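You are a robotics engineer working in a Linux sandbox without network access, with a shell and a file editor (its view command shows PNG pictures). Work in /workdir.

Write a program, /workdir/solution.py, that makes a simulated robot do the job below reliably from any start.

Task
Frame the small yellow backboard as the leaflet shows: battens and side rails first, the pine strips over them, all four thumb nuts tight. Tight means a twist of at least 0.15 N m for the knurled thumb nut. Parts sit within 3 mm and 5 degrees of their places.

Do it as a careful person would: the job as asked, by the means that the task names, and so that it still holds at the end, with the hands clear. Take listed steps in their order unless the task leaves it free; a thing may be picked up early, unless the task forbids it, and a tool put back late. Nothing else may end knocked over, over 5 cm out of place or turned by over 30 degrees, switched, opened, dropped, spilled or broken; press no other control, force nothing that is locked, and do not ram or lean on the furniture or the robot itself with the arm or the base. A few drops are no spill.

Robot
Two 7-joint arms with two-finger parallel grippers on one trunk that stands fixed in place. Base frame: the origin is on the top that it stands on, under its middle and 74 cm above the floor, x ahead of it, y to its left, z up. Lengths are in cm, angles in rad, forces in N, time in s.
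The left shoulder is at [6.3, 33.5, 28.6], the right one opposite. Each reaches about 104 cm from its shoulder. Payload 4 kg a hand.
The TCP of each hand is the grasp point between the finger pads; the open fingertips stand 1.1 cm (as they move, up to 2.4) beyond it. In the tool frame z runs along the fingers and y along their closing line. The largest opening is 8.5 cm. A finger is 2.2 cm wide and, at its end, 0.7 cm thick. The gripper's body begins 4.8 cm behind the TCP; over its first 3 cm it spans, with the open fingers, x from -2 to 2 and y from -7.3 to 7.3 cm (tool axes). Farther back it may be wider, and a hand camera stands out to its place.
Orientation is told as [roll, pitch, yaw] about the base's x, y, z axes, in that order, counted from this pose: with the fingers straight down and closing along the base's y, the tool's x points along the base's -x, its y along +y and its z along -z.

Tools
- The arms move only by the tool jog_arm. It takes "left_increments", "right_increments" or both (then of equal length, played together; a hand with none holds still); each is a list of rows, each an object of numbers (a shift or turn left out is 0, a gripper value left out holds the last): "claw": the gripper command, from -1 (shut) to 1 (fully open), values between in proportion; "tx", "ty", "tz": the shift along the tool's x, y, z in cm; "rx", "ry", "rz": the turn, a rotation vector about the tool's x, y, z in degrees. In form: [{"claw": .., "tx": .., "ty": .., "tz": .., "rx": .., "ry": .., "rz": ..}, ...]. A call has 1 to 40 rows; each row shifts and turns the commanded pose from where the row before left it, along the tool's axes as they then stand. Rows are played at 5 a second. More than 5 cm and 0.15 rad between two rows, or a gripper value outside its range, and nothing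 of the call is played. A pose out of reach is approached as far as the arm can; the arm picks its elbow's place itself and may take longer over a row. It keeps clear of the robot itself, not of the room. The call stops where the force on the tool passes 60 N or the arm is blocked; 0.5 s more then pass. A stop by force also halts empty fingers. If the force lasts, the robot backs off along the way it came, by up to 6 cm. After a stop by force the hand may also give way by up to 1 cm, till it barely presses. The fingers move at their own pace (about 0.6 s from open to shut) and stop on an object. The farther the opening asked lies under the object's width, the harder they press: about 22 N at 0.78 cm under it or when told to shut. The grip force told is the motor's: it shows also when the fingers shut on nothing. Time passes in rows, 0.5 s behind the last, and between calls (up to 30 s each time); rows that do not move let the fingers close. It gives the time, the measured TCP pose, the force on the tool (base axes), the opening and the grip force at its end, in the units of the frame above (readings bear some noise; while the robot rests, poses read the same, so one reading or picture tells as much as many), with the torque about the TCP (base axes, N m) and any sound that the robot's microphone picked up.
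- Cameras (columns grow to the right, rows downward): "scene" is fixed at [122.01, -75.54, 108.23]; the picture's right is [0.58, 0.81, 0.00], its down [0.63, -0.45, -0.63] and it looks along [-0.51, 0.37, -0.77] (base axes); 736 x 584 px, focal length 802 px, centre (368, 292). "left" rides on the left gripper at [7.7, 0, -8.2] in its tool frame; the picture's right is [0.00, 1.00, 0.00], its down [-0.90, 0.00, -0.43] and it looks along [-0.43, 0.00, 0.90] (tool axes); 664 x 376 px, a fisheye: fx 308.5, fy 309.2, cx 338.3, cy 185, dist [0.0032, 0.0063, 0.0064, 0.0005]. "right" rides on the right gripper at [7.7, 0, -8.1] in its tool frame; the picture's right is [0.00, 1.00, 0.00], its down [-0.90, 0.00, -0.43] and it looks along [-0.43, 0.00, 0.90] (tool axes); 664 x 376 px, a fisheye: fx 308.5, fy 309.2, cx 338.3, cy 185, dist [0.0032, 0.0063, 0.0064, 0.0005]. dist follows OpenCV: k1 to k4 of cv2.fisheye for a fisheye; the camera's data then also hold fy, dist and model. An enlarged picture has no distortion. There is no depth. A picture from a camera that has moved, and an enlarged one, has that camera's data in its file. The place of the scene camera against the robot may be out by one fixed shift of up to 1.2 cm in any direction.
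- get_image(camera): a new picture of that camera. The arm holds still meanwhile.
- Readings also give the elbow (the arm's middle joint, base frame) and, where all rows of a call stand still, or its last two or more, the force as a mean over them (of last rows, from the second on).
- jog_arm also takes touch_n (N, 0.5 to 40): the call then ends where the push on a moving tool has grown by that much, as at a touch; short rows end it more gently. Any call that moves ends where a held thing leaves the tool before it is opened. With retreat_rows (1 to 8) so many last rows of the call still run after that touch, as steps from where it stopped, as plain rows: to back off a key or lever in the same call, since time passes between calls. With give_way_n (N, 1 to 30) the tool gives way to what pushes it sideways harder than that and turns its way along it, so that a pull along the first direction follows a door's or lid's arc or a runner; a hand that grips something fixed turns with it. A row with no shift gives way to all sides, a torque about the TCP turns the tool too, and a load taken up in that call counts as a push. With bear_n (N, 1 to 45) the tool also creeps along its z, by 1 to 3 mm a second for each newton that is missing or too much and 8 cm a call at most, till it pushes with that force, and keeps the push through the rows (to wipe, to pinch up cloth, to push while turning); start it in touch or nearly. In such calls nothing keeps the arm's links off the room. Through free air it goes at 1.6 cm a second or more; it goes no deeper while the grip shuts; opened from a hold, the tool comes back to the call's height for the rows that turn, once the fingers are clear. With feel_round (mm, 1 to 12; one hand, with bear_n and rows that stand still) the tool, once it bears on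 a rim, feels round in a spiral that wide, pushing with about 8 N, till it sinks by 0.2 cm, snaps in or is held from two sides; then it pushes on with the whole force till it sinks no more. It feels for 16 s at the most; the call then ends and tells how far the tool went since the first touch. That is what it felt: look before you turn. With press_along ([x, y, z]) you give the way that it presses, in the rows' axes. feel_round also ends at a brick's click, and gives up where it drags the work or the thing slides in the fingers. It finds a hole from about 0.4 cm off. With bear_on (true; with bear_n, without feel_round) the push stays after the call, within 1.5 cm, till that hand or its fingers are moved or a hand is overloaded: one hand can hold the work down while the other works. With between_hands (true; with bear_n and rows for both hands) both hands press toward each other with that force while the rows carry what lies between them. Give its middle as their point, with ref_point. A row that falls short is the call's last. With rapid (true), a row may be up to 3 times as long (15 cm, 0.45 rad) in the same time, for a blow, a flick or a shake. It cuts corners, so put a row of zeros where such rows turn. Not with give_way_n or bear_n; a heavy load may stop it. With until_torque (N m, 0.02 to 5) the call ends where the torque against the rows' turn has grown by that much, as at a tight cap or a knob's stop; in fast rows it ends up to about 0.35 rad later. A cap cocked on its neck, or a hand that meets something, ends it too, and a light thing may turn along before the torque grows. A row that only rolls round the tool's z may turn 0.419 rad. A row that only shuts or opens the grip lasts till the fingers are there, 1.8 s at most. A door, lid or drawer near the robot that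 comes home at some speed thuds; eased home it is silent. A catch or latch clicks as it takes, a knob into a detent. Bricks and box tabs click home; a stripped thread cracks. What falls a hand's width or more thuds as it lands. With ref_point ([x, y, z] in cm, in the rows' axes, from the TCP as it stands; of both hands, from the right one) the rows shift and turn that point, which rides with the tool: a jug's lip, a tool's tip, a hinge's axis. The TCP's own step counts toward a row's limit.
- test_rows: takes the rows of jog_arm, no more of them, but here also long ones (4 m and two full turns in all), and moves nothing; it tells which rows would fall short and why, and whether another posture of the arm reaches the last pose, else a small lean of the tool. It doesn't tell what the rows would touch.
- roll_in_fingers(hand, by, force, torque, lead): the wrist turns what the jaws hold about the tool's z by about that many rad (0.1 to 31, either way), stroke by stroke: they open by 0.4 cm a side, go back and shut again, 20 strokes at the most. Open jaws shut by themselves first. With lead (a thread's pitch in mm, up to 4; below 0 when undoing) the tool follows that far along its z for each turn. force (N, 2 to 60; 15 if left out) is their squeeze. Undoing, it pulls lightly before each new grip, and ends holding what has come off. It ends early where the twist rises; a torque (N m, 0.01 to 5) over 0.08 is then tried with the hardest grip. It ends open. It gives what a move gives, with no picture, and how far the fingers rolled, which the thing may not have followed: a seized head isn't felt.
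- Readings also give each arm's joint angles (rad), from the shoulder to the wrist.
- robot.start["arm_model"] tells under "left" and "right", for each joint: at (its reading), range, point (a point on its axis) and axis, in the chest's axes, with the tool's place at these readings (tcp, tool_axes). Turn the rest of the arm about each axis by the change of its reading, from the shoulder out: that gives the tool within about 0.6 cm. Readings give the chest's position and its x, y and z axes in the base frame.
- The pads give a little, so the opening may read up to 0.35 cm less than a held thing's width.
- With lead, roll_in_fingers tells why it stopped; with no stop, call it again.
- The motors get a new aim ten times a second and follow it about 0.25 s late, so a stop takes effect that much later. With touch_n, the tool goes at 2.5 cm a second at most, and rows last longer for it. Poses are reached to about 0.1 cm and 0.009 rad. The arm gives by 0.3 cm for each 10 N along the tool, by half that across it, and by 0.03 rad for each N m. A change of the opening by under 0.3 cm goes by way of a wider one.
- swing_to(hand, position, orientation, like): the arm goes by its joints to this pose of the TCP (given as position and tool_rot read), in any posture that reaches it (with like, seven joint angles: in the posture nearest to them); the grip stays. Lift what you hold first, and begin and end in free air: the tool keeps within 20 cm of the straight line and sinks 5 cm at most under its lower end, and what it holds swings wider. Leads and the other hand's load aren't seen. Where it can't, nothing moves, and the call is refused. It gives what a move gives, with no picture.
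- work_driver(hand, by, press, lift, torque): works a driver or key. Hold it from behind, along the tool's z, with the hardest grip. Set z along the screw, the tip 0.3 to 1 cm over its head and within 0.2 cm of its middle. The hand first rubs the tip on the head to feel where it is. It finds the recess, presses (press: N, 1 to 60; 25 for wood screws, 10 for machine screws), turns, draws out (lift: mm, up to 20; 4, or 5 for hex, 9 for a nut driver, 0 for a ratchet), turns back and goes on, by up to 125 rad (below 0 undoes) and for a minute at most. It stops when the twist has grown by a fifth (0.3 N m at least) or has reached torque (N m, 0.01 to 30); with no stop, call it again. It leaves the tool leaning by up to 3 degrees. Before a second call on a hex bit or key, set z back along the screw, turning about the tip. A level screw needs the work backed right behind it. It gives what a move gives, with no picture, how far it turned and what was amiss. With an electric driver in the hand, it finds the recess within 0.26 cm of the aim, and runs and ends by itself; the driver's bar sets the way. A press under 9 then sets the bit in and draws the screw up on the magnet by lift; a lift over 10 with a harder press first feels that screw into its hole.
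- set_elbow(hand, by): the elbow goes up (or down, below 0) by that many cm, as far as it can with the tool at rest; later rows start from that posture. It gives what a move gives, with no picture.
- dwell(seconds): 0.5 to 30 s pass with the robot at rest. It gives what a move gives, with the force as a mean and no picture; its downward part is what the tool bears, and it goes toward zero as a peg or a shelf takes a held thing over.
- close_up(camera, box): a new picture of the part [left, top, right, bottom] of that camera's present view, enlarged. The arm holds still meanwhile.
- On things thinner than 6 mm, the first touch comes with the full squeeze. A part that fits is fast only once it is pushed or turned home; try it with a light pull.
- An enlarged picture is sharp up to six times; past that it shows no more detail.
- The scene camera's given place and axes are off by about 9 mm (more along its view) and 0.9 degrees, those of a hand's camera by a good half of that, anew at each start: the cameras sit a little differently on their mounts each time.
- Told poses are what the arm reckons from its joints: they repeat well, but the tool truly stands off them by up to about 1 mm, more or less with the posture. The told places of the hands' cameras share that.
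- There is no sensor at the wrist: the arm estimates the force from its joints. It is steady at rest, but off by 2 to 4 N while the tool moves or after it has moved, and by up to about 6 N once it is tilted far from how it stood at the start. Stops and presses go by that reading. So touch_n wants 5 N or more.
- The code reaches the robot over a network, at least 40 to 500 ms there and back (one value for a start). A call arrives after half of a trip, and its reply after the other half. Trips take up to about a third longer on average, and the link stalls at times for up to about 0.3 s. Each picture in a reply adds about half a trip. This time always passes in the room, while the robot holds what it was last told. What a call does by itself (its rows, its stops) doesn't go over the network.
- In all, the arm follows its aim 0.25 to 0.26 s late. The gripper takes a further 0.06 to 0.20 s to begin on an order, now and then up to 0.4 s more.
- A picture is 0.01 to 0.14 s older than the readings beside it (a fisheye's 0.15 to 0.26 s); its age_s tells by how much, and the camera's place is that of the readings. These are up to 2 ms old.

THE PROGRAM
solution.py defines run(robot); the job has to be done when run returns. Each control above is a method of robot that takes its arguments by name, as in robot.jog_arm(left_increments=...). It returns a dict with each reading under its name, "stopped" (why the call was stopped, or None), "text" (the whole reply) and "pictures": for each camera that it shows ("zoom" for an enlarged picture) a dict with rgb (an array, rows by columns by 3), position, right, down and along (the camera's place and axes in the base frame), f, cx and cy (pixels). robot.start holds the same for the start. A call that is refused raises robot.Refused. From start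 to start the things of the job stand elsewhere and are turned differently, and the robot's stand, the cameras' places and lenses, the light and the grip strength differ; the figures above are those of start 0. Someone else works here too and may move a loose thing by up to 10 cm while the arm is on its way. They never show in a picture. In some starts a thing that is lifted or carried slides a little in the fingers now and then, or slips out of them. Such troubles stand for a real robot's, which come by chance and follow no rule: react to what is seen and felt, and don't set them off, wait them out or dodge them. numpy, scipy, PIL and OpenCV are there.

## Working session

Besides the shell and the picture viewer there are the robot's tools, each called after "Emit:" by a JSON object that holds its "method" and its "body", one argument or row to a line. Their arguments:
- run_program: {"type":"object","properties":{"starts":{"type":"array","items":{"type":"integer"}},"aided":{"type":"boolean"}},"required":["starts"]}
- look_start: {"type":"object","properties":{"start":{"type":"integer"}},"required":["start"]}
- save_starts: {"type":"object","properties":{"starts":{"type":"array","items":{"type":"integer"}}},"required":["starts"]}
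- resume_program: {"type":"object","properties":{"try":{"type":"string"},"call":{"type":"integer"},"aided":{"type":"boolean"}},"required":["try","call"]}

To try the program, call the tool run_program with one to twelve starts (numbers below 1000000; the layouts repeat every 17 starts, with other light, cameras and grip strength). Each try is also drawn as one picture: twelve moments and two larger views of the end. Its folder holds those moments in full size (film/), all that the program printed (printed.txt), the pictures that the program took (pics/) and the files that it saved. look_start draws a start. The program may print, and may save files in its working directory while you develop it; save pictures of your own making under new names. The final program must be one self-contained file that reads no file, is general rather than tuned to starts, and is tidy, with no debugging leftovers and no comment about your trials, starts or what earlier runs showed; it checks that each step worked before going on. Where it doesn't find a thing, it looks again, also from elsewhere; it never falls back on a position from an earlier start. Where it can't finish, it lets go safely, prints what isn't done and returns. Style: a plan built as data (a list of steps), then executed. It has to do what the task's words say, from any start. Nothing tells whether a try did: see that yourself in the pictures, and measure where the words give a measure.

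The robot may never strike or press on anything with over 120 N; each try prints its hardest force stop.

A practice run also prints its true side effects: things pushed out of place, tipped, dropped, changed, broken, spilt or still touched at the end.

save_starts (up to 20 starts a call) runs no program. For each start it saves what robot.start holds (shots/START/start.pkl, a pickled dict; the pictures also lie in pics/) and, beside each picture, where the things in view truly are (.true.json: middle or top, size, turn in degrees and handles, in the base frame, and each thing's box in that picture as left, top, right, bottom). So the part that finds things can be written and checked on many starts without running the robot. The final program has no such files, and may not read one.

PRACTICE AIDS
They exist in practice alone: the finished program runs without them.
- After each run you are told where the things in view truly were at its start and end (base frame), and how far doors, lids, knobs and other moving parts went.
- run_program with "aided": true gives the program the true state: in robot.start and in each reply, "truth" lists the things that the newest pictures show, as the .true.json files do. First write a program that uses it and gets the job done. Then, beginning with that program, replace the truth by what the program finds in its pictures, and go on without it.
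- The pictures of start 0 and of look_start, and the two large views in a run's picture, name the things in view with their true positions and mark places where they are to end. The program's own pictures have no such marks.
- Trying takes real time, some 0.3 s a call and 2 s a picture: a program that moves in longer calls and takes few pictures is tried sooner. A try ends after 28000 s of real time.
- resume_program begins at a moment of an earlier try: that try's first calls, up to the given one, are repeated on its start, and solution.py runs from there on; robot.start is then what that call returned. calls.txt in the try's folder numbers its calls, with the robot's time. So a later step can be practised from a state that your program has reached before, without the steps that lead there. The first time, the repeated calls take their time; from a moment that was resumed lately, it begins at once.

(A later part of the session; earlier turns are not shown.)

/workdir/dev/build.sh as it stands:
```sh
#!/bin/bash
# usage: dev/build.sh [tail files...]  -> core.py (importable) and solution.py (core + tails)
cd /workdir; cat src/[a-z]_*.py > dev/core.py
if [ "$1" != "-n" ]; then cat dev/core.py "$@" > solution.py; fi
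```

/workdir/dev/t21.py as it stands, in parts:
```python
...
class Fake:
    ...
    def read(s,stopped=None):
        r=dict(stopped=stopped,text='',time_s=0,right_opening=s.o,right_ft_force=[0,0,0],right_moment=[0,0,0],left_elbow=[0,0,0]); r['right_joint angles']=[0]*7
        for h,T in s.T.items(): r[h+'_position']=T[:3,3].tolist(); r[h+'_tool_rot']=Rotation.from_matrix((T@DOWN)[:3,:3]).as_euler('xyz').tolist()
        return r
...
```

```bash
cd /workdir && sed -n 900,1440p solution.py
```

```text
    def rise(self, height, step=1.5):
        self.move(shift(z=height) @ self.pose, step=step)

    def bear_down(self, force, rows, **options):
        self.jog([{}] * rows, bear_n=force, press_along=(-self.pose[2, :3]).tolist(), **options)

    def settle(self, goal, lever, tolerance=0.05):
        """Corrects the pose till points at the lever's length from the TCP are within tolerance."""
        for _ in range(5):
            error = to_twist(invert(self.pose) @ goal)
            if norm(error[:2]) + lever * abs(error[5]) < tolerance and abs(error[2]) < 0.15:
                break
            self.jog(rows_between(self.pose, goal, 1.0) + [{}])

    def can_follow(self, *poses):
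        route = [self.pose, *poses]
        rows = [row for start, end in zip(route, route[1:]) for row in rows_between(start, end, 15, 0.7)]
        return 'fall short' not in self.ask('test_rows', right_increments=rows[:40])['text']

    def lift_elbow(self):
        """Brings the elbow back up if it has wandered aside."""
        if abs(self.joints[2]) > 0.6 and tilt(self.pose) < 25:
            with contextlib.suppress(Setback):
                self.call('set_elbow', hand='right', by=15)

    def unwind(self):
        """Rolls the empty hand back till its last joint is well clear of its stop."""
        angle = np.degrees(min(0.0, self.joints[6] + 0.6))
        count = int(-angle / 20)
        if count:
            self.jog([{'rz': float(angle / (count + 1))}] * (count + 1))

    def set_opening(self, opening):
        self.jog([{'claw': claw(opening)}, {}])

    def pinch(self, drawing_back):
        """Shuts the fingers; drawing back meanwhile keeps their tips from going deeper."""
        rows = []
        if drawing_back:
            openings = np.linspace(self.opening, 2.9, int((self.opening - 2.9) / 0.45) + 1)
            steps = -np.diff([finger_reach(opening) for opening in openings], append=TIP)
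            rows = [{'claw': claw(opening), 'tz': float(step)} for opening, step in zip(openings, steps)]
        self.jog(rows + [{'claw': -1.0}, {}])

    def let_go(self, opening):
        self.holding = False
        self.set_opening(opening)

    def look(self, box):
        self.jog([{}])
        picture = self.ask('close_up', camera='right', box=list(box))['pictures']['zoom']
        return View(picture, self.pose, self.opening, self.mount)


# ---------------------------------------------------------------- planning grasps and landings

Style = namedtuple('Style', 'offset spin skew lean roll')
Grasp = namedtuple('Grasp', 'cost pose opening width held')
Shove = namedtuple('Shove', 'pose way on_top result')
AWKWARD, HOPELESS = 7.8, 14.0       # the costs from which a grasp is risky, and likely to fail
TIPPED = 30                         # the roll from which a bar is set down on an edge

TABLE = (shift(50, 0, -5), np.array([200.0, 200.0, 5.0]))
ROBOT = [(shift(*SHOULDER[:2], 16) @ turn('z', angle), np.array([4.8, 3.0, 16.0])) for angle in (0, 60, 120)] \
    + [(shift(z=20) @ turn('z', angle), np.array([5.5, 3.4, 20.0])) for angle in (0, 60, 120)]
LEFT_PARK = (36, 14, 50)
LEFT_HAND = (shift(*LEFT_PARK) @ shift(z=20), np.array([13.0, 11.0, 24.0]))


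def surface(boxes, spacings):
    """Points spread over the faces of the boxes."""
    points = []
    for (pose, half), spacing in zip(boxes, spacings):
        axes = [np.linspace(-1, 1, int(np.ceil(2 * h / spacing)) + 1) for h in half]
        grid = np.stack(np.meshgrid(*axes), -1).reshape(-1, 3)
        points.append(apply(pose, grid[np.abs(grid).max(axis=1) == 1] * half))
    return np.vstack(points)


@functools.lru_cache(None)
def gripper_points(opening):
    return surface(gripper_boxes(opening), [0.75, 0.8, 1.1, 1.3] * 2 + [1.4, 3.1, 1.8])


def part_points(part):
    """Points on the part's edges, in its own frame."""
    return part.shape.edges[::2, :3]


def levelled(part, held):
    """The tool's lean and roll that bring a held part nearest to lying flat, and what is left."""
    along, _, up = (DOWN @ held)[:3, :3].T
    if part.kind == 'nut':
        lean = (np.degrees(np.arctan2(-up[0], up[2])) + 165) % 360 - 165
        roll = np.degrees(np.arcsin(up[1]))
    else:
        roll = np.degrees(np.arctan(up[1] / (up[2] + 1e-9)))
        along = turn('x', np.clip(roll, -45, 45))[:3, :3] @ along
        lean = np.degrees(np.arctan(along[2] / along[0]))
    possible = np.clip((lean, roll), (-30, -45), (60, 45))
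    return *possible, norm(possible - (lean, roll))


def grip_frame(part):
    """A frame in the part with z upward and y the way to close on it; its width and its height."""
    if part.kind == 'nut':
        up = part.pose[:3, 2] * np.sign(part.pose[2, 2] + 1e-9)
        level = np.cross((0, 0, 1), up) if tilt(part.pose) > 1 else np.cross(up, (1, 0, 0))
        level = level / norm(level)
        return frame(np.column_stack([np.cross(level, up), level, up]), apply(part.pose, (0, 0, 0.175))), 2.5, 0.85
    quarter = max(range(4), key=lambda k: (part.pose @ turn('x', 90 * k))[2, 2])
    _, width, height = KINDS[part.kind].size
    return (part.pose @ turn('x', 90 * quarter), *((height, width) if quarter % 2 else (width, height)))


@functools.lru_cache(None)
def grip_styles(kind, flat, height):
    """Ways to meet a part: their costs, and the tool's poses in the part's grip frame.

    The second pose is the one that the fingers square the part up to as they close.
    """
    if kind == 'nut':
        styles = [Style(offset, spin, 0, lean, 0) for spin in range(0, 360, 15) for lean in range(-90, 91, 10)
                  for offset in ([np.clip(lean / 40, -0.75, 0.75)] if flat else (-0.6, 0, 0.6))]
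    else:
        styles = [Style(*style) for style in itertools.product(
            range(-8, 9, 2), (0, 180), range(-65, 66, 5), range(-20, 61, 10), range(-20, 21, 5))]
        styles = [style for style in styles if (style.roll == 0 or abs(style.skew) <= 5)
                  and abs(style.offset) + 2 / np.cos(np.radians(style.skew)) < KINDS[kind].size[0] / 2 - 1.1]

    def pose(x, spin, skew, lean, roll):
        if kind == 'nut':
            return tool_pose((0, 0, 0), spin, lean) @ shift(x, 0, 0.525 - TIP)
        sine = np.sin(np.radians(lean))
        rise = 1.1 * abs(sine) + (0.2 if roll else 0) + (0.15 if skew else 0.25)
        ahead = turn('z', spin + skew)[:3, 0] * -1.4 * sine * abs(sine)
        return tool_pose(ahead + (x, 0, rise - height / 2), spin + skew, lean, roll) @ shift(z=-TIP)

    costs = np.abs(styles) @ (1 / 4, 0, 1 / 10, 1 / 25, 1 / 8)
    if kind == 'nut' and not flat:
        costs += [4 * abs(np.sin(np.radians(style.spin))) + abs(style.offset) for style in styles]
    poses = np.array([pose(*style) for style in styles])
    return styles, costs, poses, np.array([pose(*style._replace(skew=0, roll=0)) for style in styles])


def approach(pose, distance):
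    """The pose, raised in the plane of the fingers."""
    up = np.array([0, 0, 1]) - pose[2, 1] * pose[:3, 1]
    return frame(place=distance * up / norm(up)) @ pose


def lookout(pose):
    """Where the hand stands to look at a part that it is about to take."""
    return drawn_in(shift(z=2.0) @ pose @ shift(z=-11.0))


def retreat(opening):
    """How far the hand draws back as the fingers shut from a wide opening and grow longer."""
    return TIP - finger_reach(opening) if opening > 4.5 else 0.0


def roomiest(pose, up, across, width, lifts, supports, obstacles):
    """The best (ease, opening, shift upward) for a grasp, or None if the fingers have no room."""
    options = []
    for margin in (0.9, 0.6, 0.35):
        opening = round(min(WIDE_OPEN, across + 2 * margin), 1)
        points = apply(pose, np.vstack([gripper_points(opening) + (0, 0, retreat(opening)),
                                        gripper_points(round(width, 1))]))
        lift = next((lift for lift in lifts if supports.clearance(points + lift * up) > 0.13), None)
        if lift is not None:
            room = min(obstacles.clearance(points + height * up) for height in (lift, lift + 1.5))
            if room > 0.05:
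                options.append((min(room, margin, 0.6) - lift, opening, lift * up))
                if options[-1][0] >= 0.6:
                    break
    return max(options, key=lambda option: option[0], default=None)


def swing(pivot, degrees):
    """A turn about the vertical through a point."""
    return frame(place=pivot) @ turn('z', degrees) @ frame(place=-pivot)


def swing_cost(part, pivot, degrees, supports, obstacles):
    """What it costs if the part meets something as it is turned about a point where it lies."""
    swung = np.vstack([apply(swing(pivot, share * degrees) @ part.pose, part_points(part)) for share in (0.3, 0.6, 1)])
    return 1.5 * (obstacles.clearance(swung) < 0) + 6 * (supports.clearance(swung + (0, 0, 0.5)) < -0.02)


def plan_grasps(part, supports, obstacles, present):
    """Yields grasps that are in reach and clear of everything else, the cheapest first.

    A direct grasp, which holds the part fit to be put in its place, costs less than one that only
    fetches it.  A grasp's pose is the tool's before the fingers shut.
    """
    base, width, height = grip_frame(part)
    styles, costs, poses, squared = grip_styles(part.kind, tilt(part.pose) < 15, height)
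    if height > width:
        base = base @ shift(z=0.9)
    poses, helds = base @ poses, invert(base @ squared) @ part.pose
    if part.kind == 'nut':
        direct = [part.pose[2, 2] > 0.99 and style.lean == 0 for style in styles]
    else:
        direct = [height < width and abs(x) <= 2 and abs(lean) <= 10 and skew == roll == 0
                  for x, _, skew, lean, roll in styles]
    costs = costs + 2 * np.logical_not(direct) + abs(posture(poses)[:, 3] - posture(present)[0, 3]) / 500
    waiting = []
    for index in sorted(np.nonzero(in_reach(poses))[0], key=lambda i: costs[i])[:600]:
        while waiting and waiting[0].cost <= costs[index]:
            yield waiting.pop(0)
        pose, held, style = poses[index], helds[index], styles[index]
        up, skew = -pose[:3, 2] if part.kind == 'nut' else base[:3, 2], np.radians(style.skew)
        across = (width + 2.2 * abs(np.sin(skew))) / np.cos(skew)
        best = roomiest(pose, up, across, width, np.arange(0, 0.55 - abs(style.roll) / 45, 0.15), supports, obstacles)
        if best:
            ease, opening, lift = best
            pose, held = frame(place=lift) @ pose, frame(place=-lift @ pose[:3, :3]) @ held
            cost = costs[index] + 5 * (0.6 - ease) + levelled(part, held)[2] / 8
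            if skew:
                cost += swing_cost(part, apply(base, (style.offset, 0, 0)), style.skew, supports, obstacles)
            grasp = Grasp(cost, pose @ shift(z=retreat(opening)), opening, width, held)
            if in_reach(grasp.pose)[0]:
                waiting = sorted(waiting + [grasp], key=lambda grasp: grasp.cost)
    yield from waiting


def is_handy(part, held):
    """Whether a part that is held like this can be put in its place."""
    if part.kind == 'nut':
        level = held[2, 2] < -0.99 and abs(held[0, 3]) < 0.5
    else:
        level = tilt(held) < 14 and abs(held[1, 2]) < 0.07 and abs(held[0, 3]) < 3.2
    tips = (apply(invert(held), gripper_points(2.4))[:, 2] * -np.sign(held[2, 2])).min()
    half = KINDS[part.kind].size[2] / 2
    return level and -half < tips < half - 0.35


def leeway(roll):
    """How much wider the fingers open to let a part go; a rolled hand has little room under it."""
    return 0.6 if abs(roll) > TIPPED else 1.5


def plan_landings(part, held, width, work_board, obstacles, present):
    """Yields tool poses that lay a held part on a free spot of the work board, handy to take it from.

    A bar that is held on its side is set firmly on an edge, from where it falls on its broad face.
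    """
    lean, roll, _ = levelled(part, held)
    own, drop = apply(held, part_points(part)), -0.1 if abs(roll) > TIPPED else 0.12
    points = np.vstack([own, gripper_points(round(width + leeway(roll), 1))])
    half = np.array(WORK_BOARD_SIZE[:2]) / 2
    spots = apply(work_board.pose, [(x, y, 0) for x in np.arange(-half[0], half[0], 1.5)
                                    for y in np.arange(-half[1] + 2.5, half[1] - 2, 1.5)])
    spots = np.array([frame(place=spot) for spot in spots])
    spots = spots[in_reach(spots @ tool_pose((0, 0, 2.6), 200), 3.5)]
    poses = []
    for yaw in range(0, 360, 15):
        pose = tool_pose((0, 0, 0), yaw, lean, roll)
        poses.append(spots @ shift(*-(pose @ held)[:2, 3], drop - apply(pose, points)[:, 2].min()) @ pose)
    poses = np.concatenate(poses)
    poses = poses[in_reach(poses, 1.0)]
    costs = (np.linalg.norm((poses @ held - present @ held)[:, :2, 3], axis=1) / 12
             + abs(posture(poses)[:, 3] - posture(present)[0, 3]) / 60)
    poses, onto_board = poses[np.argsort(costs)], invert(work_board.pose)
    for room in (2.8, 2.0, 1.2):
        for pose in poses:
            lying = apply(pose, own[::3])
            if ((abs(apply(onto_board, lying)[:, :2]) < half - 0.4 * room).all()
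                    and obstacles.clearance(lying) > room and obstacles.clearance(apply(pose, points)) > 0.6):
                yield pose


def plan_low_way(start, goal, room):
    """A way that climbs only as things get in the way, so that a nut which falls does not bounce and roll."""
    poses, lifts, lift = [shift(z=start[2, 3] - pose[2, 3]) @ pose for pose in stages(start, goal)], [], 0.0
    for pose in poses[1:]:
        while room(shift(z=lift) @ pose) < 0.5:
            lift += 0.25
            if lift > 8:
                return None
        lifts.append(lift)
    for i in reversed(range(len(lifts) - 1)):
        lifts[i] = max(lifts[i], lifts[i + 1] - 1.5)
    poses = [shift(z=height) @ pose for height, pose in zip(lifts + [lift], poses)]
    return poses + [goal] if in_reach(poses).all() else None


def shut_fingers(place, yaw, lean):
    """The tool's pose with the shut fingers' tips over a place, and their lowest edge at its height."""
    return tool_pose(np.add(place, (0, 0, 1.1 * abs(np.sin(np.radians(lean))))), yaw, lean) @ shift(z=-TIP)


def hook_pose(part, contact, way, supports, obstacles):
    """Where the shut fingers reach down behind a point of a far bar to move it a way."""
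    yaw = np.degrees(np.arctan2(*(SHOULDER - contact)[1::-1]))
    for lean, floor, gap in itertools.product((40, 50, 60), (0, WORK_BOARD_SIZE[2]), np.arange(1.8, 4.5, 0.3)):
        pose = shut_fingers((*(contact - gap * way / norm(way))[:2], floor + 0.25), yaw, lean)
        points = apply(pose, gripper_points(0.0))
        if (floor < contact[2] - 0.2 and in_reach([pose, frame(place=1.1 * way) @ pose]).all()
                and Boxes(part.boxes()).clearance(points) > 0.3):
            swept = np.vstack([points + share * way for share in (0, 0.5, 1.1)])
            if min(supports.clearance(swept), obstacles.clearance(swept)) > 0.13:
                return pose
    return None


def plan_hook(part, cost, supports, obstacles, present):
    """For a far bar whose grasp has this cost: a shove at one of its ends that makes it easier to take."""
    half, options = KINDS[part.kind].size[0] / 2, []
    for end, degrees in itertools.product((-1, 1), range(-30, 31, 5)):
        contact, pivot = apply(part.pose, [(end * (half - 3), 0, 0), (-end * 0.7 * half, 0, 0)])
        way = apply(swing(pivot, degrees), contact) - contact
        if degrees and swing_cost(part, pivot, 1.1 * degrees, supports, obstacles) < 2:
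            pose = hook_pose(part, contact, way, supports, obstacles)
            moved = Thing(part.kind, part.shape, swing(pivot, degrees) @ part.pose)
            grasp = pose is not None and next(plan_grasps(moved, supports, obstacles, present), None)
            if grasp and grasp.cost < cost - 1.2:
                options.append((grasp.cost + norm(moved.place - SHOULDER) / 5,
                                Shove(pose, way * (1 + 0.6 / norm(way)), False, moved.pose)))
    return min(options, key=lambda option: option[0])[1] if options else None


def plan_drag(part, work_board, supports, obstacles):
    """For a part that the fingers cannot get round: a drag from on top, to where there is more room."""
    points = apply(part.pose, part_points(part))
    on_table = part.place[2] < work_board.place[2] + 0.15
    onto_board, half = invert(work_board.pose), np.array(WORK_BOARD_SIZE[:2]) / 2 + np.multiply(on_table, (20, 5))

    def state(way):
        moved = points + way
        overhang = (abs(apply(onto_board, moved)[:, :2]) - half).max()
        return np.array([obstacles.clearance(moved), supports.clearance(moved + (0, 0, 0.3)), -overhang])

    limits, options = np.minimum(state(np.zeros(3)), (0.2, 0.1, 1.0)) - 0.12, []
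    for angle in range(0, 360, 15):
        for length in np.arange(0.5, 5.1, 0.5):
            way = length * turn('z', angle)[:3, 0]
            if (state(way) < limits).any():
                break
            remoteness = max(0.0, abs(norm((part.place + way - SHOULDER)[:2]) - 48) - 22)
            options.append((min(state(way)[0], 3.5) - 0.1 * abs(length - 2) - 0.5 * remoteness, way))
    if not options:
        return None
    way = max(options, key=lambda option: option[0])[1]
    top = points[np.linalg.norm((points - part.place)[:, :2], axis=1) < 1.8, 2].max()
    poses = [shut_fingers((*(part.place + ahead * way / norm(way))[:2], top - 0.5), yaw, lean)
             for lean in (0, 20, -20, 40, 60, 72) for ahead in (0, 0.6) for yaw in range(0, 360, 15)]
    options = [(min(0.4, obstacles.clearance(apply(pose, gripper_points(0.0)) + (0, 0, 0.5))), pose)
               for pose in poses if in_reach([pose, frame(place=way) @ pose]).all()]
    room, pose = max(options, default=(-1, None), key=lambda option: option[0] - tilt(option[1]) / 200
                     - abs(posture(option[1])[0, 3] - 150) / 2000)
    return Shove(pose, way * (1 + 0.8 / norm(way)), True, frame(place=way) @ part.pose) if room > -0.1 else None

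# ---------------------------------------------------------------- the job

# Where the camera stands to look the table over: place, yaw, lean, roll.
SURVEY = [((52, -28, 38), 90, 0, 0), ((41, -20, 43), 180, -9, 0), ((29, -8, 40), 270, 0, -11),
          ((52, -7, 36), 270, 0, 0), ((58, -21, 43), 180, 10, 0), ((85, -19, 43), 190, 22, 0),
          ((80, -30, 40), 130, 25, 0)]
HOME, HOME_JOINTS = [52, -26, 30], [0.15, 0.45, 0, 1.4, 0, 1.3, -1.7]
MIDDLE = (55, -20)  # where there is room to turn a held bar
ATTEMPTS = 10
GUARD = 9.0         # the push (N) that ends a move which should touch nothing
TIGHT = 0.28        # the twist (N m) that the nuts get
PITCH = 1.0         # of their thread (mm)
STUD = Shape()
STUD.rods.append((0, 0, 0.3, -0.95, -0.15, ROUND))
STUD.add_circle(np.zeros(3), 0.2, 1, ROUND, 16)


def viewpoint(place, yaw, lean=0, roll=0):
    return drawn_in(tool_pose(place, yaw, lean, roll) @ frame(place=-CAMERA))


def slot(step):
    """A part's place in the backboard's frame."""
    return shift(step.x, step.y, step.z) @ turn('z', step.turn)


def engagement(step):
    """How far over its place a part first meets its pegs."""
    kind = KINDS[step.kind]
    return (STUD_TOP if kind.stud_holes or step.kind == 'nut' else DOWEL_TOP) - step.z + kind.size[2] / 2


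def handiest(poses, yaw=130):
    """The pose that leaves the last joint most room, with the camera away from the leaflet."""
    return min(poses, key=lambda pose: abs(posture(pose)[0, 3] - yaw))


def upright(place):
    """The tool straight down at a place, turned so that the wrist has a whole stroke before it."""
    return handiest([tool_pose(place, yaw) for yaw in range(0, 360, 5)], 160)


class Job:
    def __init__(self, robot):
        self.hand = Hand(robot)
        self.board = self.work_board = None
        self.loose, self.done = [], []
        self.part = self.held = self.width = None   # the part in the hand, its pose there, its width

    # ---- what stands where

    def supports(self):
        return Boxes([TABLE] + (self.work_board.boxes() + self.board.boxes()[:1] if self.work_board else []))

    def obstacles(self, but=None, extra=()):
        """The pegs, the parts, the rest of the robot, and the slope where the leaflet stands."""
        if self.work_board is None:
            return Boxes([*ROBOT, LEFT_HAND])
        leaflet = (self.work_board.pose @ shift(y=WORK_BOARD_SIZE[1] / 2 + 3.5) @ turn('x', -18) @ shift(0, 6, 13),
                   np.array([30.0, 6.0, 15.0]))
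        boxes = [box for part in self.loose if part is not but for box in part.boxes()[:4]]
        return Boxes([*boxes, *self.board.boxes()[1:], *ROBOT, LEFT_HAND, leaflet, *extra])

    def occluders(self, but=None):
        things = [thing for thing in self.loose + [self.board] if thing is not but and thing.score > 0]
        return [box for thing in things for box in thing.boxes()] + ROBOT

    def missing(self):
        kinds = [step.kind for step in PLAN if step.action == 'fit' and step not in self.done]
        for part in self.loose + ([self.part] if self.hand.holding else []):
            if part.score > 0 and part.kind in kinds:
                kinds.remove(part.kind)
        return kinds

    def rest(self, part, views):
        """Moves the part along the line of sight till it touches the surface that it is nearest to."""
        lowest = apply(part.pose, part_points(part))[:, 2].min()
        if not self.lay_level(part, views) and lowest < FACE + 0.45:
            floor = min((0, WORK_BOARD_SIZE[2], FACE), key=lambda height: abs(height - lowest))
            sight = part.place - np.mean([view.pose[:3, 3] for view in views], axis=0)
            part.pose = frame(place=sight * (floor - lowest) / sight[2]) @ part.pose

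    def lay_level(self, part, views):
        """Lays the part's pose level on what is under it; returns whether the views agree with that."""
        _, width, height = KINDS[part.kind].size
        if tilt(part.pose) < 35:
            roll = 180 * (part.kind == 'nut' and part.pose[2, 2] < 0)
        elif tilt(part.pose) > 70 and part.kind != 'nut':
            roll, height = 90, width
        else:
            return False
        lying = apply(part.pose, part.shape.core)
        floor = 0.0
        for board, size in ((self.work_board, WORK_BOARD_SIZE), (self.board, BACKBOARD_SIZE)):
            beyond = (abs(apply(invert(board.pose), lying)[:, :2]) - np.array(size[:2]) / 2).max(axis=1)
            if beyond[len(beyond) // 2] < 0:
                floor = board.place[2]
            elif beyond.min() < 1.0:
                return False
        eye = views[-1].pose[:3, 3]
        place = eye + (part.place - eye) * (floor + height / 2 - eye[2]) / (part.place[2] - eye[2])
        level = Thing(part.kind, part.shape, frame(place=place) @ turn('z', heading(part.pose)) @ turn('x', roll))
        freedom = np.array([3, 0.04, 3, 0.002, 0.3, 0.002]) if roll == 90 else LEVEL * (1, 1, 2, 1, 1, 1)
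        if fit(level, views, FINE, freedom, self.occluders(part)) > part.score - 0.05:
            part.pose, part.score = level.pose, level.score
        return part.pose is level.pose

    def search(self, views, heights=(2.3,)):
        """Seeks the missing parts in the views; each one found replaces a doubted one."""
        known = [part for part in self.loose if part.score > 0]
        known += [Thing('nut', SHAPES['nut'], self.board.pose @ slot(step) @ shift(z=0.9))
                  for step in self.done if step.kind == 'nut']
        found = find_parts(views, self.missing(), known, self.board, heights)
        for part in found:
            doubted = [old for old in self.loose if old.score == 0 and old.kind == part.kind]
            if doubted:
                self.loose.remove(min(doubted, key=lambda old: norm(old.place - part.place)))
            self.loose.append(part)
            self.rest(part, views)
        return found

    def recheck(self, parts, views):
        """Measures the parts anew, and doubts those that are no longer where they were."""
        for part in parts:
            others, freedom = self.occluders(part), LOOSE * (1, 1, 1, 0.4, 0.4, 1)
            steady, *tries = (Thing(part.kind, part.shape, part.pose @ turn('x', roll))
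                              for roll in ((0, 0, 180) if part.kind == 'nut' else (0, 0)))
            fit(steady, views, COARSE[2:], STEADY, others)
            fit(steady, views, FINE[2:], freedom, others)
            for free in tries:
                fit(free, views, COARSE, freedom, others)
            fresh = max(steady, *tries, key=lambda thing: thing.score + 0.03 * (thing is steady))
            if fresh.score > LIKELY:
                part.pose, part.score = fresh.pose, fresh.score
                self.rest(part, views)
            else:
                part.score = 0

    def look_from(self, *stance):
        """A wide view from a viewpoint, less what a held part hides."""
        hand = self.hand
        self.travel(viewpoint(*stance), None if hand.holding else WIDE_OPEN)
        view = hand.look(WIDE)
        if hand.holding:
            view.gripper += self.part.shape.boxes_at(hand.pose @ self.held)
        return view

    def survey(self, attempt=0):
        """Looks the whole table over, at each attempt from other places, and finds everything anew."""
        aside = (0, 0, 0) if attempt == 0 else (attempt % 3 * 1.5, 2 * (-1) ** attempt, -2)
        twist = 12 * (-1) ** attempt * (attempt > 0)
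        views = [self.look_from(np.add(place, aside), yaw + twist, lean, roll) for place, yaw, lean, roll in SURVEY]
        if not (self.find_board(views) if self.board else self.calibrate(views, 0.68 - 0.02 * attempt)):
            raise Setback('the backboard was not found')
        others = self.board.boxes() + ROBOT
        if self.work_board is None or fit(self.work_board, views, COARSE, LEVEL, others) < FOUND:
            self.work_board = find_work_board(views, others) or self.work_board
        if self.work_board is None:
            raise Setback('the work board was not found')
        self.loose = []
        self.search(views, (2.3, 3.5, 4.8, 6.0, 7.2))
        if not self.done:
            fit_mount([self.board] + [part for part in self.loose if tilt(part.pose) < 0.5], views, self.hand.mount)

    def calibrate(self, views, least):
        """Finds the backboard, and from its sightings how the camera really sits; returns whether that worked."""
        sightings, mount = {}, self.hand.mount
        mount[:] = np.eye(4)
        for error in (0, -1, 1, -2, 2, -3, 3):
            for view in views:
                board = view not in sightings and find_backboard(view, BACKBOARD, FACE + error)
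                if board and board.score > least:
                    sightings[view] = board
            if len(sightings) >= 3:
                break
        if len(sightings) >= 2:
            board = agree(list(sightings.items()), mount)
            fit_mount([board], views, mount)
            if rate(board, views) > least - 0.05:
                self.board = board
        return self.board is not None

    def refit_board(self, views, pose):
        board = Thing('backboard', self.board.shape, pose)
        if fit(board, views, COARSE, LEVEL * (1, 1, 3, 1, 1, 1), self.occluders(self.board)) > FOUND:
            self.board = board
        return self.board is board
```

```bash
cd /workdir && sed -n 1440,1976p solution.py
```

```text
        return self.board is board

    def find_board(self, views):
        """Measures the backboard where it was, or else wherever the views show it; returns whether they do."""
        if self.refit_board(views, self.board.pose):
            return True
        boards = [find_backboard(view, self.board.shape, FACE, (0, 1.8, 3.0)) for view in views]
        best = max(filter(None, boards), key=lambda board: board.score, default=None)
        if best is not None:
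            self.board.pose = nearest_twin(shift(*best.place[:2], FACE) @ turn('z', heading(best.pose)),
                                           self.board.pose)
            self.refit_board(views, self.board.pose)
        return best is not None

    def overlook(self, twist=0):
        """Measures the backboard from above; if it is not there, seeks it from the other viewpoints."""
        yaw = 180 + twist if twist else np.clip(heading(self.hand.pose @ DOWN) % 360, 80, 280)
        for stance in [(self.board.place + (0, 0, 33) + 9 * tool_pose((0, 0, 0), yaw)[:3, 0], yaw), *SURVEY]:
            view = self.look_from(*stance)
            if self.find_board([view]):
                return view
        raise Setback('the backboard was not found')

    def glance(self, step, twist):
        """The step's part if one look shows it on its pegs, and how far its highest end stands over its place."""
        nut, view = step.kind == 'nut', self.overlook(twist)
        place = self.board.pose @ slot(step)
        if nut:
            self.travel(swing(place[:3, 3], twist) @ upright(place[:3, 3]) @ shift(-1.5, 0, -6.5), WIDE_OPEN)
            view = self.hand.look(CLOSE)
            tries = [Thing('nut', SEATED_NUT, place), Thing('nut', SHAPES['nut'], place @ shift(z=0.6))]
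        else:
            tries = [Thing(step.kind, SHAPES[step.kind], place @ shift(z=z) @ turn('y', pitch))
                     for z, pitch in ((0, 0), (-1.2, 0), (0.8, -3), (0.8, 3), (engagement(step), 0))]
        freedom, others = LOOSE * (1, 1, 1, 0.1, 0.1 if nut else 0.2, 0.3), [] if nut else self.occluders()
        for part in tries:
            if fit(part, [view], COARSE[1:], freedom, others) > 0.85 and not nut:
                break
        part = max(tries, key=lambda part: part.score)
        error = to_twist(invert(place) @ part.pose)
        if part.score < 0.6 or norm(error[:2]) > 0.7 or error[2] < -0.5 or norm(error[3:]) > 0.2:
            return None, np.inf
        return part, error[2] + (0 if nut else abs(error[4]) * KINDS[step.kind].size[0] / 2)

    def sight(self, step):
        """The step's part if it is on its pegs, and whether it is right down; a doubt gets more looks."""
        seen = None
        for twist in (0, -50, 50):
            part, gap = self.glance(step, twist)
            if gap < (0.35 if step.kind == 'nut' else 0.75):
                return part, True
            seen = seen or part
        return seen, False

    # ---- moving about

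    def route(self, goal, opening):
        """Poses that lead to the goal clear of everything, no higher over things than it takes."""
        start = self.hand.pose
        points = gripper_points(round(max(self.hand.opening, opening or 0), 1))[::2]
        if self.hand.holding:
            points = np.vstack([points, apply(self.held, part_points(self.part))])
        around = self.supports(), self.obstacles()

        def gaps(pose):
            return np.concatenate([boxes.gaps(apply(pose, points)) for boxes in around])

        def is_clear(first, last):
            return all((gaps(pose) > needs).all() for pose in stages(first, last))

        if self.hand.holding and self.part.kind == 'nut':
            poses = plan_low_way(start, goal, lambda pose: gaps(pose).min())
            if poses:
                return poses
        at_ends = np.minimum(gaps(start), gaps(goal)) - 0.1
        needs = np.minimum(at_ends, np.clip(at_ends.min(), 0.4, 1.0))
        for rise, round_about in sorted(itertools.product((0, 1.5, 3, 4.5, 6, 8, 11, 15, 20), (0, 5)), key=sum):
            height = min(start[2, 3], goal[2, 3]) + rise
            poses = [drawn_in(shift(z=height - pose[2, 3]) @ pose) if height > pose[2, 3] + 0.01 else pose
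                     for pose in (start, goal)]
            if round_about:
                poses[1:1] = [frame(pose[:3, :3], (*MIDDLE, pose[2, 3])) for pose in poses]
            if in_reach(poses[1:-1]).all() and all(map(is_clear, poses, poses[1:])):
                return [pose for pose in poses if pose is not start and pose is not goal] + [goal]
        raise Setback('there is no clear way for the hand')

    def travel(self, goal, opening=None):
        hand = self.hand
        hand.lift_elbow()
        hand.move(*self.route(goal, opening), opening=opening)
        if 0.6 < norm(hand.pose[:3, 3] - goal[:3, 3]) < 4.0:
            hand.move(goal)
        if norm(hand.pose[:3, 3] - goal[:3, 3]) > 2.0:
            raise Setback('the arm fell short')

    def swing_home(self):
        self.hand.call('swing_to', hand='right', position=HOME, orientation=[0, 0, np.pi / 2], like=HOME_JOINTS)

    def go_home(self):
        """Brings the empty hand high over the work, with the arm in its usual posture."""
        hand = self.hand
        with contextlib.suppress(Setback):
            self.travel(tool_pose(HOME, 90), WIDE_OPEN)
        if hand.pose[2, 3] < HOME[2] - 2:
            hand.rise(HOME[2] - hand.pose[2, 3], step=3)
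        self.swing_home()

    def get_ready(self):
        """Parks the left hand high up beside the leaflet and brings the right one over the work."""
        hand = self.hand
        hand.call('jog_arm', **{
            side + '_increments': [{'tz': float(hand.pose_of(side)[2, 3] - height) / 8}] * 8
            for side, height in (('left', 40), ('right', 38))})
        left = hand.pose_of('left')
        way = left[:3, :3].T @ (LEFT_PARK - left[:3, 3])
        count = int(norm(way) / 4) + 1
        hand.call('jog_arm', left_increments=[dict(zip(('tx', 'ty', 'tz'), map(float, way / count)))] * count)
        self.swing_home()

    def free_hand(self):
        """Lays down what the hand holds, where it is if no better place is to be had, and draws the hand up."""
        hand = self.hand
        if hand.holding:
            with contextlib.suppress(Setback):
                return self.set_down()
        if hand.holding:
            self.let_down(shift(z=-apply(hand.pose @ self.held, part_points(self.part))[:, 2].min()) @ hand.pose)
        elif hand.pose[2, 3] < 12:
            hand.let_go(max(hand.opening, 3.4))
            hand.move(approach(hand.pose, 5), step=1.5)

    # ---- taking a part

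    def grasps(self, part):
        return plan_grasps(part, self.supports(), self.obstacles(part), self.hand.pose)

    def grasp_for(self, part):
        for grasp in itertools.islice(self.grasps(part), 25):
            if self.hand.can_follow(lookout(grasp.pose), approach(grasp.pose, 3), grasp.pose):
                return grasp
        return None

    def takeable(self, step):
        """The loose parts that are in sight, but for a nut on the step's stud, which is not pulled at."""
        place = apply(self.board.pose, (step.x, step.y, step.z))
        return [part for part in self.loose
                if part.score > 0 and not (part.kind == step.kind == 'nut' and norm(part.place - place) < 1.0)]

    def in_the_way(self, step):
        """The loose parts that lie where the step's part and the fingers go, or stand up over the pegs."""
        length, width, height = KINDS[step.kind].size
        over = self.board.pose @ slot(step) @ shift(z=10.6 - height / 2)
        zone = Boxes([(over, (length / 2, width / 2, 10)), (over, (2.8, 2.6, 10)),
                      (self.board.pose @ shift(z=STUD_TOP + 10), (*np.divide(BACKBOARD_SIZE[:2], 2), 10))])
        return [part for part in self.takeable(step) if zone.clearance(apply(part.pose, part_points(part))) < 0]

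    def choose(self, step):
        """The part to take next: one that is in the way, or else the handiest of the step's kind."""
        place = apply(self.board.pose, (step.x, step.y, step.z))
        parts = self.in_the_way(step) or [part for part in self.takeable(step) if part.kind == step.kind]
        if not parts:
            raise Setback(f'no {step.kind} is in sight')
        return min(parts, key=lambda part: next((grasp.cost for grasp in self.grasps(part)), 99)
                   + norm(part.place - place) / 30)

    def look_closely(self, part, pose):
        """Measures the part from over a tool pose; returns it, or the one found in its stead, if any."""
        self.travel(lookout(pose), WIDE_OPEN)
        if self.hand.wrist_is_over:
            self.go_home()
            self.travel(lookout(pose), WIDE_OPEN)
        views = [self.hand.look(TALL)]
        if part.kind == 'nut' and tilt(part.pose) > 8:
            twists = (-70, 70) if posture(pose)[0, 3] > 180 else (70, -70)
            others = [shift(z=4) @ swing(part.place, twist) @ lookout(pose) for twist in twists]
            for other in [other for other in others if in_reach(other)[0]][:1]:
                self.travel(other)
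                views.append(self.hand.look(TALL))
        near = [other for other in self.loose if other is part
                or other.score > 0 and Boxes(other.boxes()).clearance([part.place]) < 5
                and views[0].shows(apply(other.pose, other.shape.core)).mean() > 0.7]
        self.recheck(near, views)
        return next((other for other in [part] + self.search(views) if other.kind == part.kind and other.score), None)

    def look_around(self, part):
        """Seeks a part that is not where it was thought to be, from the nearest of the high viewpoints."""
        view = self.look_from(*min(SURVEY, key=lambda stance: norm((stance[0] - part.place)[:2])))
        for other in self.search([view]):
            if other.kind == part.kind:
                return other
        raise Setback(f'the {part.kind} is no longer where it was')

    def shove_for(self, part, grasp):
        """A shove that makes the part easier to take, if it needs one and there is one."""
        cost, shove = grasp.cost if grasp else np.inf, None
        if cost > AWKWARD and part.kind != 'nut' and norm(part.place - SHOULDER) > 82:
            shove = plan_hook(part, cost, self.supports(), self.obstacles(part), self.hand.pose)
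        if cost > HOPELESS and not shove:
            edges = [board.boxes()[0] for board in (self.work_board, self.board)
                     if board.place[2] > part.place[2] - 0.15]
            shove = plan_drag(part, self.work_board, self.supports(), self.obstacles(part, edges))
        return shove

    def shove(self, part, shove):
        """Draws the part along with the shut fingers, set on top of it or hooked behind it."""
        hand = self.hand
        self.travel(shift(z=2.5) @ shove.pose, 0.0)
        hand.move(shove.pose, step=0.4, touch_n=6.0)
        rows = rows_through([frame(place=share * shove.way) @ hand.pose
                             for share in np.linspace(0, 1, int(norm(shove.way) / 0.3) + 2)])
        if shove.on_top:
            hand.jog(rows, bear_n=6.0, press_along=(-hand.pose[2, :3]).tolist())
        else:
            hand.jog(rows, touch_n=GUARD)
        hand.rise(3.0)
        part.pose = shove.result

    def size_up(self, part):
        """Looks closely at the part, and first shoves it if need be; returns it and its grasp."""
        looked_from, shoves = None, 0
        for _ in range(14):
            grasp = self.grasp_for(part)
            shove = self.shove_for(part, grasp) if shoves < 3 else None
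            if not (grasp or shove):
                break
            pose = (grasp or shove).pose
            if looked_from is None or norm(looked_from[:3, 3] - pose[:3, 3]) > 5:
                found = self.look_closely(part, pose)
                looked_from, part = (pose, found) if found else (None, self.look_around(part))
            elif shove and part.score > LIKELY:
                self.shove(part, shove)
                looked_from, shoves = None, shoves + 1
            elif grasp:
                return part, grasp
            else:
                break
        raise Setback(f'there is no way to take the {part.kind}')

    def draw_clear(self, part):
        """Draws a gripped bar lengthwise away from the arm's foot, if its end lies under that."""
        foot, points, along = Boxes(ROBOT), apply(part.pose, part_points(part)), part.pose[:3, 0] * (1, 1, 0)
        if part.kind != 'nut' and foot.clearance(points) < -0.7:
            ways = [length * np.sign(along @ (part.place - SHOULDER)) * along for length in np.arange(1, 8, 0.5)]
            way = next((way for way in ways if foot.clearance(points + way) > 0.2), ways[0])
            self.hand.move(frame(place=way + (0, 0, 0.2)) @ self.hand.pose, step=0.5, touch_n=GUARD)

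    def pick(self, part):
        """Takes the part, lifts it, and looks how it lies in the fingers."""
        hand = self.hand
        part, grasp = self.size_up(part)
        self.travel(approach(grasp.pose, 3.0), grasp.opening)
        hand.settle(approach(grasp.pose, 3.0), 0, 0.08 if part.kind == 'nut' else 0.15)
        if hand.move(grasp.pose, step=0.6, touch_n=GUARD) and hand.pose[2, 3] > grasp.pose[2, 3] + 0.4:
            raise Setback(f'the fingers met something on the way to the {part.kind}')
        self.held = invert(hand.pose) @ grasp.pose @ grasp.held
        hand.pinch(retreat(grasp.opening) > 0)
        if hand.opening < grasp.width - 0.6:
            raise Setback(f'the fingers missed the {part.kind}')
        self.loose.remove(part)
        self.part, self.width, hand.holding = part, grasp.width, True
        self.draw_clear(part)
        gripped_at, nut = hand.pose, part.kind == 'nut'
        hand.rise(1.5, step=0.3)
        if not nut:
            hand.rise(1.5 if is_handy(part, self.held) else 2.9, step=0.8)
        if self.measure_held(hand.look(CLOSE if nut else TALL)):
            askew = not nut and abs(self.held[1, 0]) > 0.11
        else:
            askew = hand.opening > grasp.width + 0.13
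        if askew:
            self.let_down(gripped_at)
            raise Setback(f'the {part.kind} sits askew in the fingers')

    def measure_held(self, view):
        """Finds the part in the fingers again, in case it has slid; returns it if it is seen."""
        kind, tool = self.part.kind, self.hand.pose
        if self.hand.opening < 0.6:
            self.hand.holding = False
            raise Setback(f'the {kind} slipped out of the fingers')
        if kind == 'nut':
            freedom = np.array([0.4, 0.4, 0.3, 0.1, 0.1, 0.01])
            starts = [move @ self.held for move in (np.eye(4), shift(-0.5), shift(0.5), shift(z=0.5))]
            starts += [frame(place=self.held[:3, 3]) @ turn('y', pitch) @ frame(self.held[:3, :3])
                       for pitch in (-20, 20, -45, 45)]
        else:
            freedom = np.array([0.6, 0.15, 0.4, 0.02, 0.08, 0.03])
            starts = [turn('y', pitch) @ self.held @ turn('z', yaw)
                      for yaw in (0, -3.5, 3.5, -7, 7) for pitch in (0, -10, 10)]
            starts += [self.held @ turn('x', roll) for roll in (-12, 12) if self.hand.opening > self.width + 0.1]
            starts += [self.held @ shift(slide) for slide in sorted(np.r_[-10:0, 1:11], key=abs)]
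        tries = []
        for start in starts:
            part = Thing(kind, self.part.shape if kind == 'nut' else self.part.shape.without(END), tool @ start)
            if fit(part, [view], COARSE[1:] + FINE[-1:], freedom) > 0.8 and not tries:
                break
            tries.append(part)
        else:
            part = max(tries, key=lambda part: rate(Thing(kind, self.part.shape, part.pose), [view]) + part.score
                       + 0.2 * (part is tries[0]) - 0.03 * norm(part.place - tries[0].place))
        if part.score < 0.6:
            return None
        self.held = invert(tool) @ part.pose
        return part

    def set_down(self):
        """Lays the held part flat on a free spot of the work board."""
        hand, part = self.hand, self.part
        obstacles = self.obstacles(extra=self.board.boxes()[:1])
        landings = plan_landings(part, self.held, self.width, self.work_board, obstacles, hand.pose)
        pose = next((pose for pose in itertools.islice(landings, 0, 200, 10)
                     if hand.can_follow(shift(z=3) @ pose, pose)), None)
        if pose is None:
            raise Setback(f'there is no room to lay the {part.kind} down')
        self.travel(shift(z=1.2 if part.kind == 'nut' else 2.5) @ pose)
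        self.let_down(pose)

    def let_down(self, pose):
        """Lowers the held part to a pose of the tool, or till it touches, and lets go of it."""
        hand, part = self.hand, self.part
        hand.move(pose, step=0.5, touch_n=6.0)
        lying = hand.pose @ self.held
        hand.let_go(hand.opening + leeway(posture(pose)[0, 5]))
        hand.move(hand.pose @ shift(z=-3.0), shift(z=2) @ hand.pose @ shift(z=-3.0), step=1.0)
        flat = shift(*lying[:2, 3], WORK_BOARD_SIZE[2] + KINDS[part.kind].size[2] / 2) @ turn('z', heading(lying))
        part.pose = flat if tilt(lying) < 70 else lying
        self.loose.append(part)

    def take(self, step):
        """Ends with the step's place clear and a part for it in the hand, gripped fit to be put there."""
        self.pick(self.choose(step))
        for _ in range(5):
            is_due = self.part.kind == step.kind and not self.in_the_way(step)
            if is_due and is_handy(self.part, self.held):
                return
            self.set_down()
            self.pick(self.part if is_due else self.choose(step))
        raise Setback(f'the {step.kind} does not come to lie flat')

    # ---- putting a part in its place

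    def seats(self, step):
        """The tool's poses that hold the part in its place, one for each way round."""
        place = self.board.pose @ slot(step)
        held = self.held if self.held[2, 2] < 0 else self.held @ turn('x', 180)
        return [place @ turn('z', angle) @ invert(held) for angle in range(0, 360, 5 if step.kind == 'nut' else 180)]

    def line_up(self, step):
        """Looks at the held part and its pegs in one picture; returns the tool's pose for its place."""
        hand, nut = self.hand, step.kind == 'nut'
        rise = STUD_TOP + 1.0 - step.z + KINDS[step.kind].size[2] / 2
        for _ in range(3):
            inward = self.board.pose[:3, :3] @ np.array([-step.x, -step.y, 0]) / np.hypot(step.x, step.y)
            seat = handiest(self.seats(step), 160 if nut else 130)
            self.travel(frame(place=(0, 0, rise) + (-1.8 * seat[:3, 0] if nut else 3.6 * inward)) @ seat)
            view = hand.look(CLOSE if nut else TALL)
            part = self.measure_held(view)
            if part is None or not is_handy(part, self.held):
                raise Setback(f'the {step.kind} has shifted in the fingers')
            if nut:
                expected = self.board.pose @ shift(step.x, step.y, STUD_TOP)
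                thing = Thing('stud', STUD, expected)
                fit(thing, [view], FINE, np.array([0.3, 0.3, 0.03, 0.002, 0.002, 0.01]), part.boxes())
            else:
                expected = self.board.pose
                thing = Thing('backboard', self.board.shape, expected)
                fit(thing, [view], COARSE[2:], np.array([0.3, 0.3, 0.1, 0.002, 0.002, 0.004]),
                    part.boxes() + self.occluders(self.board))
            if thing.score > (0.2 if nut else 0.4) and norm(thing.place - expected[:3, 3]) < 0.4:
                seat = max(self.seats(step), key=lambda pose: pose[:3, 0] @ seat[:3, 0])
                return thing.pose @ invert(expected) @ seat
            self.overlook()
        raise Setback('the pegs are not seen where they should be')

    def hover(self, step, lever, tolerance):
        """Brings the held part just over its pegs; returns the tool's height for its place."""
        hand, seat = self.hand, self.line_up(step)
        above = shift(z=engagement(step) + 0.4) @ seat
        hand.move(shift(z=hand.pose[2, 3] - above[2, 3]) @ above, above, step=0.8)
        hand.settle(above, lever, tolerance)
        return seat[2, 3]

    def press_home(self, step, floor):
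        """Pushes the held bar down till the tool is at this height; returns whether it is on its pegs.

        A bar that goes between two others is shaken lengthwise while its ends pass their edges.
        """
        hand, kind = self.hand, KINDS[step.kind]
        along = (self.board.pose @ slot(step))[:3, 0]
        for _ in range(3):
            gap, sways, poses = hand.pose[2, 3] - floor, itertools.cycle((0.3, 0, -0.3, 0)), [hand.pose]
            height = gap
            while height > -0.2:
                between_edges = kind.stud_holes is None and abs(height - kind.size[2]) < 0.4
                height -= 0.07 if between_edges else 0.3
                poses.append(frame(place=between_edges * next(sways) * along + (0, 0, height - gap)) @ poses[0])
            hand.jog(rows_through(poses), touch_n=15.0)
            if hand.pose[2, 3] - floor > 0.3:
                hand.bear_down(18.0, 8, feel_round=3.0)
            if hand.pose[2, 3] - floor < 0.3:
                break
        return hand.pose[2, 3] - floor < engagement(step) - 0.45

    def release(self):
        self.hand.let_go(3.9)
        self.hand.rise(4.0)

    def slide_on(self, step):
        """Pushes the held bar down over its pegs and lets go of it."""
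        kind = KINDS[step.kind]
        for _ in range(3):
            floor = self.hover(step, kind.stud_holes or kind.dowel_holes, 0.06)
            with contextlib.suppress(Setback):
                if not self.press_home(step, floor):
                    self.hand.rise(1.2, step=0.5)
                    continue
            return self.release()
        raise Setback(f'the {step.kind} does not go over its pegs')

    def press_again(self, step, bar):
        """Grips a bar that hangs on its pegs and pushes it down."""
        hand = self.hand
        reach = TIP + 0.4 - KINDS[step.kind].size[2] / 2
        pose = handiest([tool_pose(bar.place + (0, 0, reach), heading(bar.pose) + half) for half in (0, 180)])
        self.travel(shift(z=4) @ pose, 4.4)
        hand.move(pose, step=0.6, touch_n=GUARD)
        hand.pinch(False)
        place = self.board.pose @ slot(step)
        amends = place @ invert(shift(*bar.place[:2], place[2, 3]) @ turn('z', heading(bar.pose)))
        ends = apply(bar.pose, bar.shape.core[[0, -1]])
        if abs(apply(amends, ends) - ends).max() > 0.25:
            hand.move(amends @ hand.pose, step=0.2)
        self.press_home(step, hand.pose[2, 3] - bar.place[2] + place[2, 3])
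        self.release()

    def run_down(self, step):
        """Turns the nut between the fingers down its stud till it is tight, and lets go of it."""
        hand = self.hand
        hand.holding = False
        for _ in range(6):
            tight = hand.call('roll_in_fingers', hand='right', by=31, force=15, torque=TIGHT, lead=PITCH)
            if hand.opening < 2.6:
                hand.let_go(3.6)
                hand.unwind()
                break
            hand.unwind()
            if tight:
                return self.release()
            hand.lift_elbow()
            hand.move(tool_pose((*hand.pose[:2, 3], self.board.place[2] + step.z + TIP - 0.1),
                                heading(hand.pose @ DOWN)), step=0.5)
        raise Setback('the nut does not get tight')

    def screw_on(self, step):
        """Sets the held nut on its stud and turns it down."""
        hand = self.hand
        for _ in range(3):
            floor = self.hover(step, 0, 0.04)
            hand.bear_down(5.0, 6)
            if hand.pose[2, 3] - floor > engagement(step) - 0.15:
                hand.bear_down(8.0, 5, feel_round=3.0)
            if 0.3 < hand.pose[2, 3] - floor < engagement(step) - 0.15:
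                return self.run_down(step)
            hand.rise(floor + engagement(step) + 1.0 - hand.pose[2, 3], step=0.5)
        raise Setback('the nut does not go onto its stud')

    def tighten(self, step, nut):
        """Grips a nut that is on its stud and turns it on."""
        pose = upright(nut.place + (0, 0, TIP - 0.3))
        self.travel(shift(z=2.5) @ pose, 4.2)
        self.hand.settle(shift(z=2.5) @ pose, 0, 0.1)
        self.hand.move(pose, step=0.6, touch_n=GUARD)
        self.run_down(step)

    # ---- the steps

    def carry_out(self, step, attempt):
        """One attempt at a step.  After a failed one, the part may be anywhere, in its place too."""
        nut, part = step.kind == 'nut', None
        if attempt:
            self.free_hand()
            self.go_home()
        if step.action == 'tighten':
            part, _ = self.sight(step)
            if part is None:
                raise Setback('the nut is not on its stud')
            self.tighten(step, part)
        else:
            if attempt and self.work_board:
                part, _ = self.sight(step)
            if part is None:
                if attempt or self.work_board is None:
                    self.survey(attempt)
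                self.take(step)
                (self.screw_on if nut else self.slide_on)(step)
        for _ in range(3):
            part, down = self.sight(step)
            if down:
                return
            if part is None:
                break
            (self.tighten if nut else self.press_again)(step, part)
        raise Setback(f'the {step.kind} does not sit in its place')

    def see_to(self, step):
        """Tries a step till it has worked; returns whether it has."""
        for attempt in range(ATTEMPTS):
            try:
                self.carry_out(step, attempt)
            except FAILURES as failure:
                print(f'{step.action} {step.kind}: {failure}')
                continue
            if step.action == 'fit':
                self.board.shape = self.board.shape.joined(SHAPES[step.kind], slot(step))
            self.done.append(step)
            return True
        return False

    def withdraw(self):
        """Leaves the hand empty and clear of the work."""
        for _ in range(3):
            try:
                self.free_hand()
                return self.go_home()
            except FAILURES as failure:
                print(f'withdrawing: {failure}')


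def run(robot):
    job = Job(robot)
    try:
        job.get_ready()
        all(job.see_to(step) for step in PLAN)
    except Setback as setback:
        print(f'getting ready: {setback}')
    job.withdraw()
    left = [f'{step.action} {step.kind}' for step in PLAN if step not in job.done]
    print('Not done: ' + ', '.join(left) if left else 'The backboard is framed and all four nuts are tight.')
```

```bash
cd /workdir && python3 - <<'E'
import ast,re,collections
src=open('solution.py').read()
t=ast.parse(src)
names=collections.Counter(re.findall(r'[A-Za-z_][A-Za-z_0-9]*',src))
for n in ast.walk(t):
    if isinstance(n,(ast.FunctionDef,ast.ClassDef)) and names[n.name]<2: print('unused def',n.name)
    if isinstance(n,ast.Name) and isinstance(n.ctx,ast.Store) and names[n.id]<2: print('unused name',n.id,n.lineno)
    if isinstance(n,ast.Import):
        for a in n.names:
            if names[(a.asname or a.name)]<2: print('unused import',a.name)
E
grep -n "^# ----" -B3 solution.py | head -60
```

```text
unused def run
16-
17-cv2.setNumThreads(1)
18-
19:# ---------------------------------------------------------------- the kit and the plan
--
44-)
45-
46-
47:# ---------------------------------------------------------------- poses
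--
101-    return float(np.linalg.norm(vector))
102-
103-
104:# ---------------------------------------------------------------- shapes
--
284-    return boxes
285-
286-
287:# ---------------------------------------------------------------- fitting shapes to pictures
--
450-    return thing.score
451-
452-
453:# ---------------------------------------------------------------- finding things
--
741-    reconsider(FOUND)
742-    return found
743-
744:# ---------------------------------------------------------------- the right arm
--
952-        return View(picture, self.pose, self.opening, self.mount)
953-
954-
955:# ---------------------------------------------------------------- planning grasps and landings
--
1251-                     - abs(posture(option[1])[0, 3] - 150) / 2000)
1252-    return Shove(pose, way * (1 + 0.8 / norm(way)), True, frame(place=way) @ part.pose) if room > -0.1 else None
1253-
1254:# ---------------------------------------------------------------- the job
```

```bash
cd /workdir && python3 - <<'E'
import glob
fs=sorted(glob.glob('src/[a-z]_*.py'))
for i,f in enumerate(fs):
    s=open(f).read().strip('\n')+'\n'
    if i: s='\n\n'+s
    open(f,'w').write(s)
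E
dev/build.sh; diff solution.py dev/final_v2.py; cp solution.py dev/final_v2.py; python3 -c "import ast;ast.parse(open('solution.py').read())"; tail -3 solution.py
```

```text
744d743
< 
1254d1252
< 
    job.withdraw()
    left = [f'{step.action} {step.kind}' for step in PLAN if step not in job.done]
    print('Not done: ' + ', '.join(left) if left else 'The backboard is framed and all four nuts are tight.')
```

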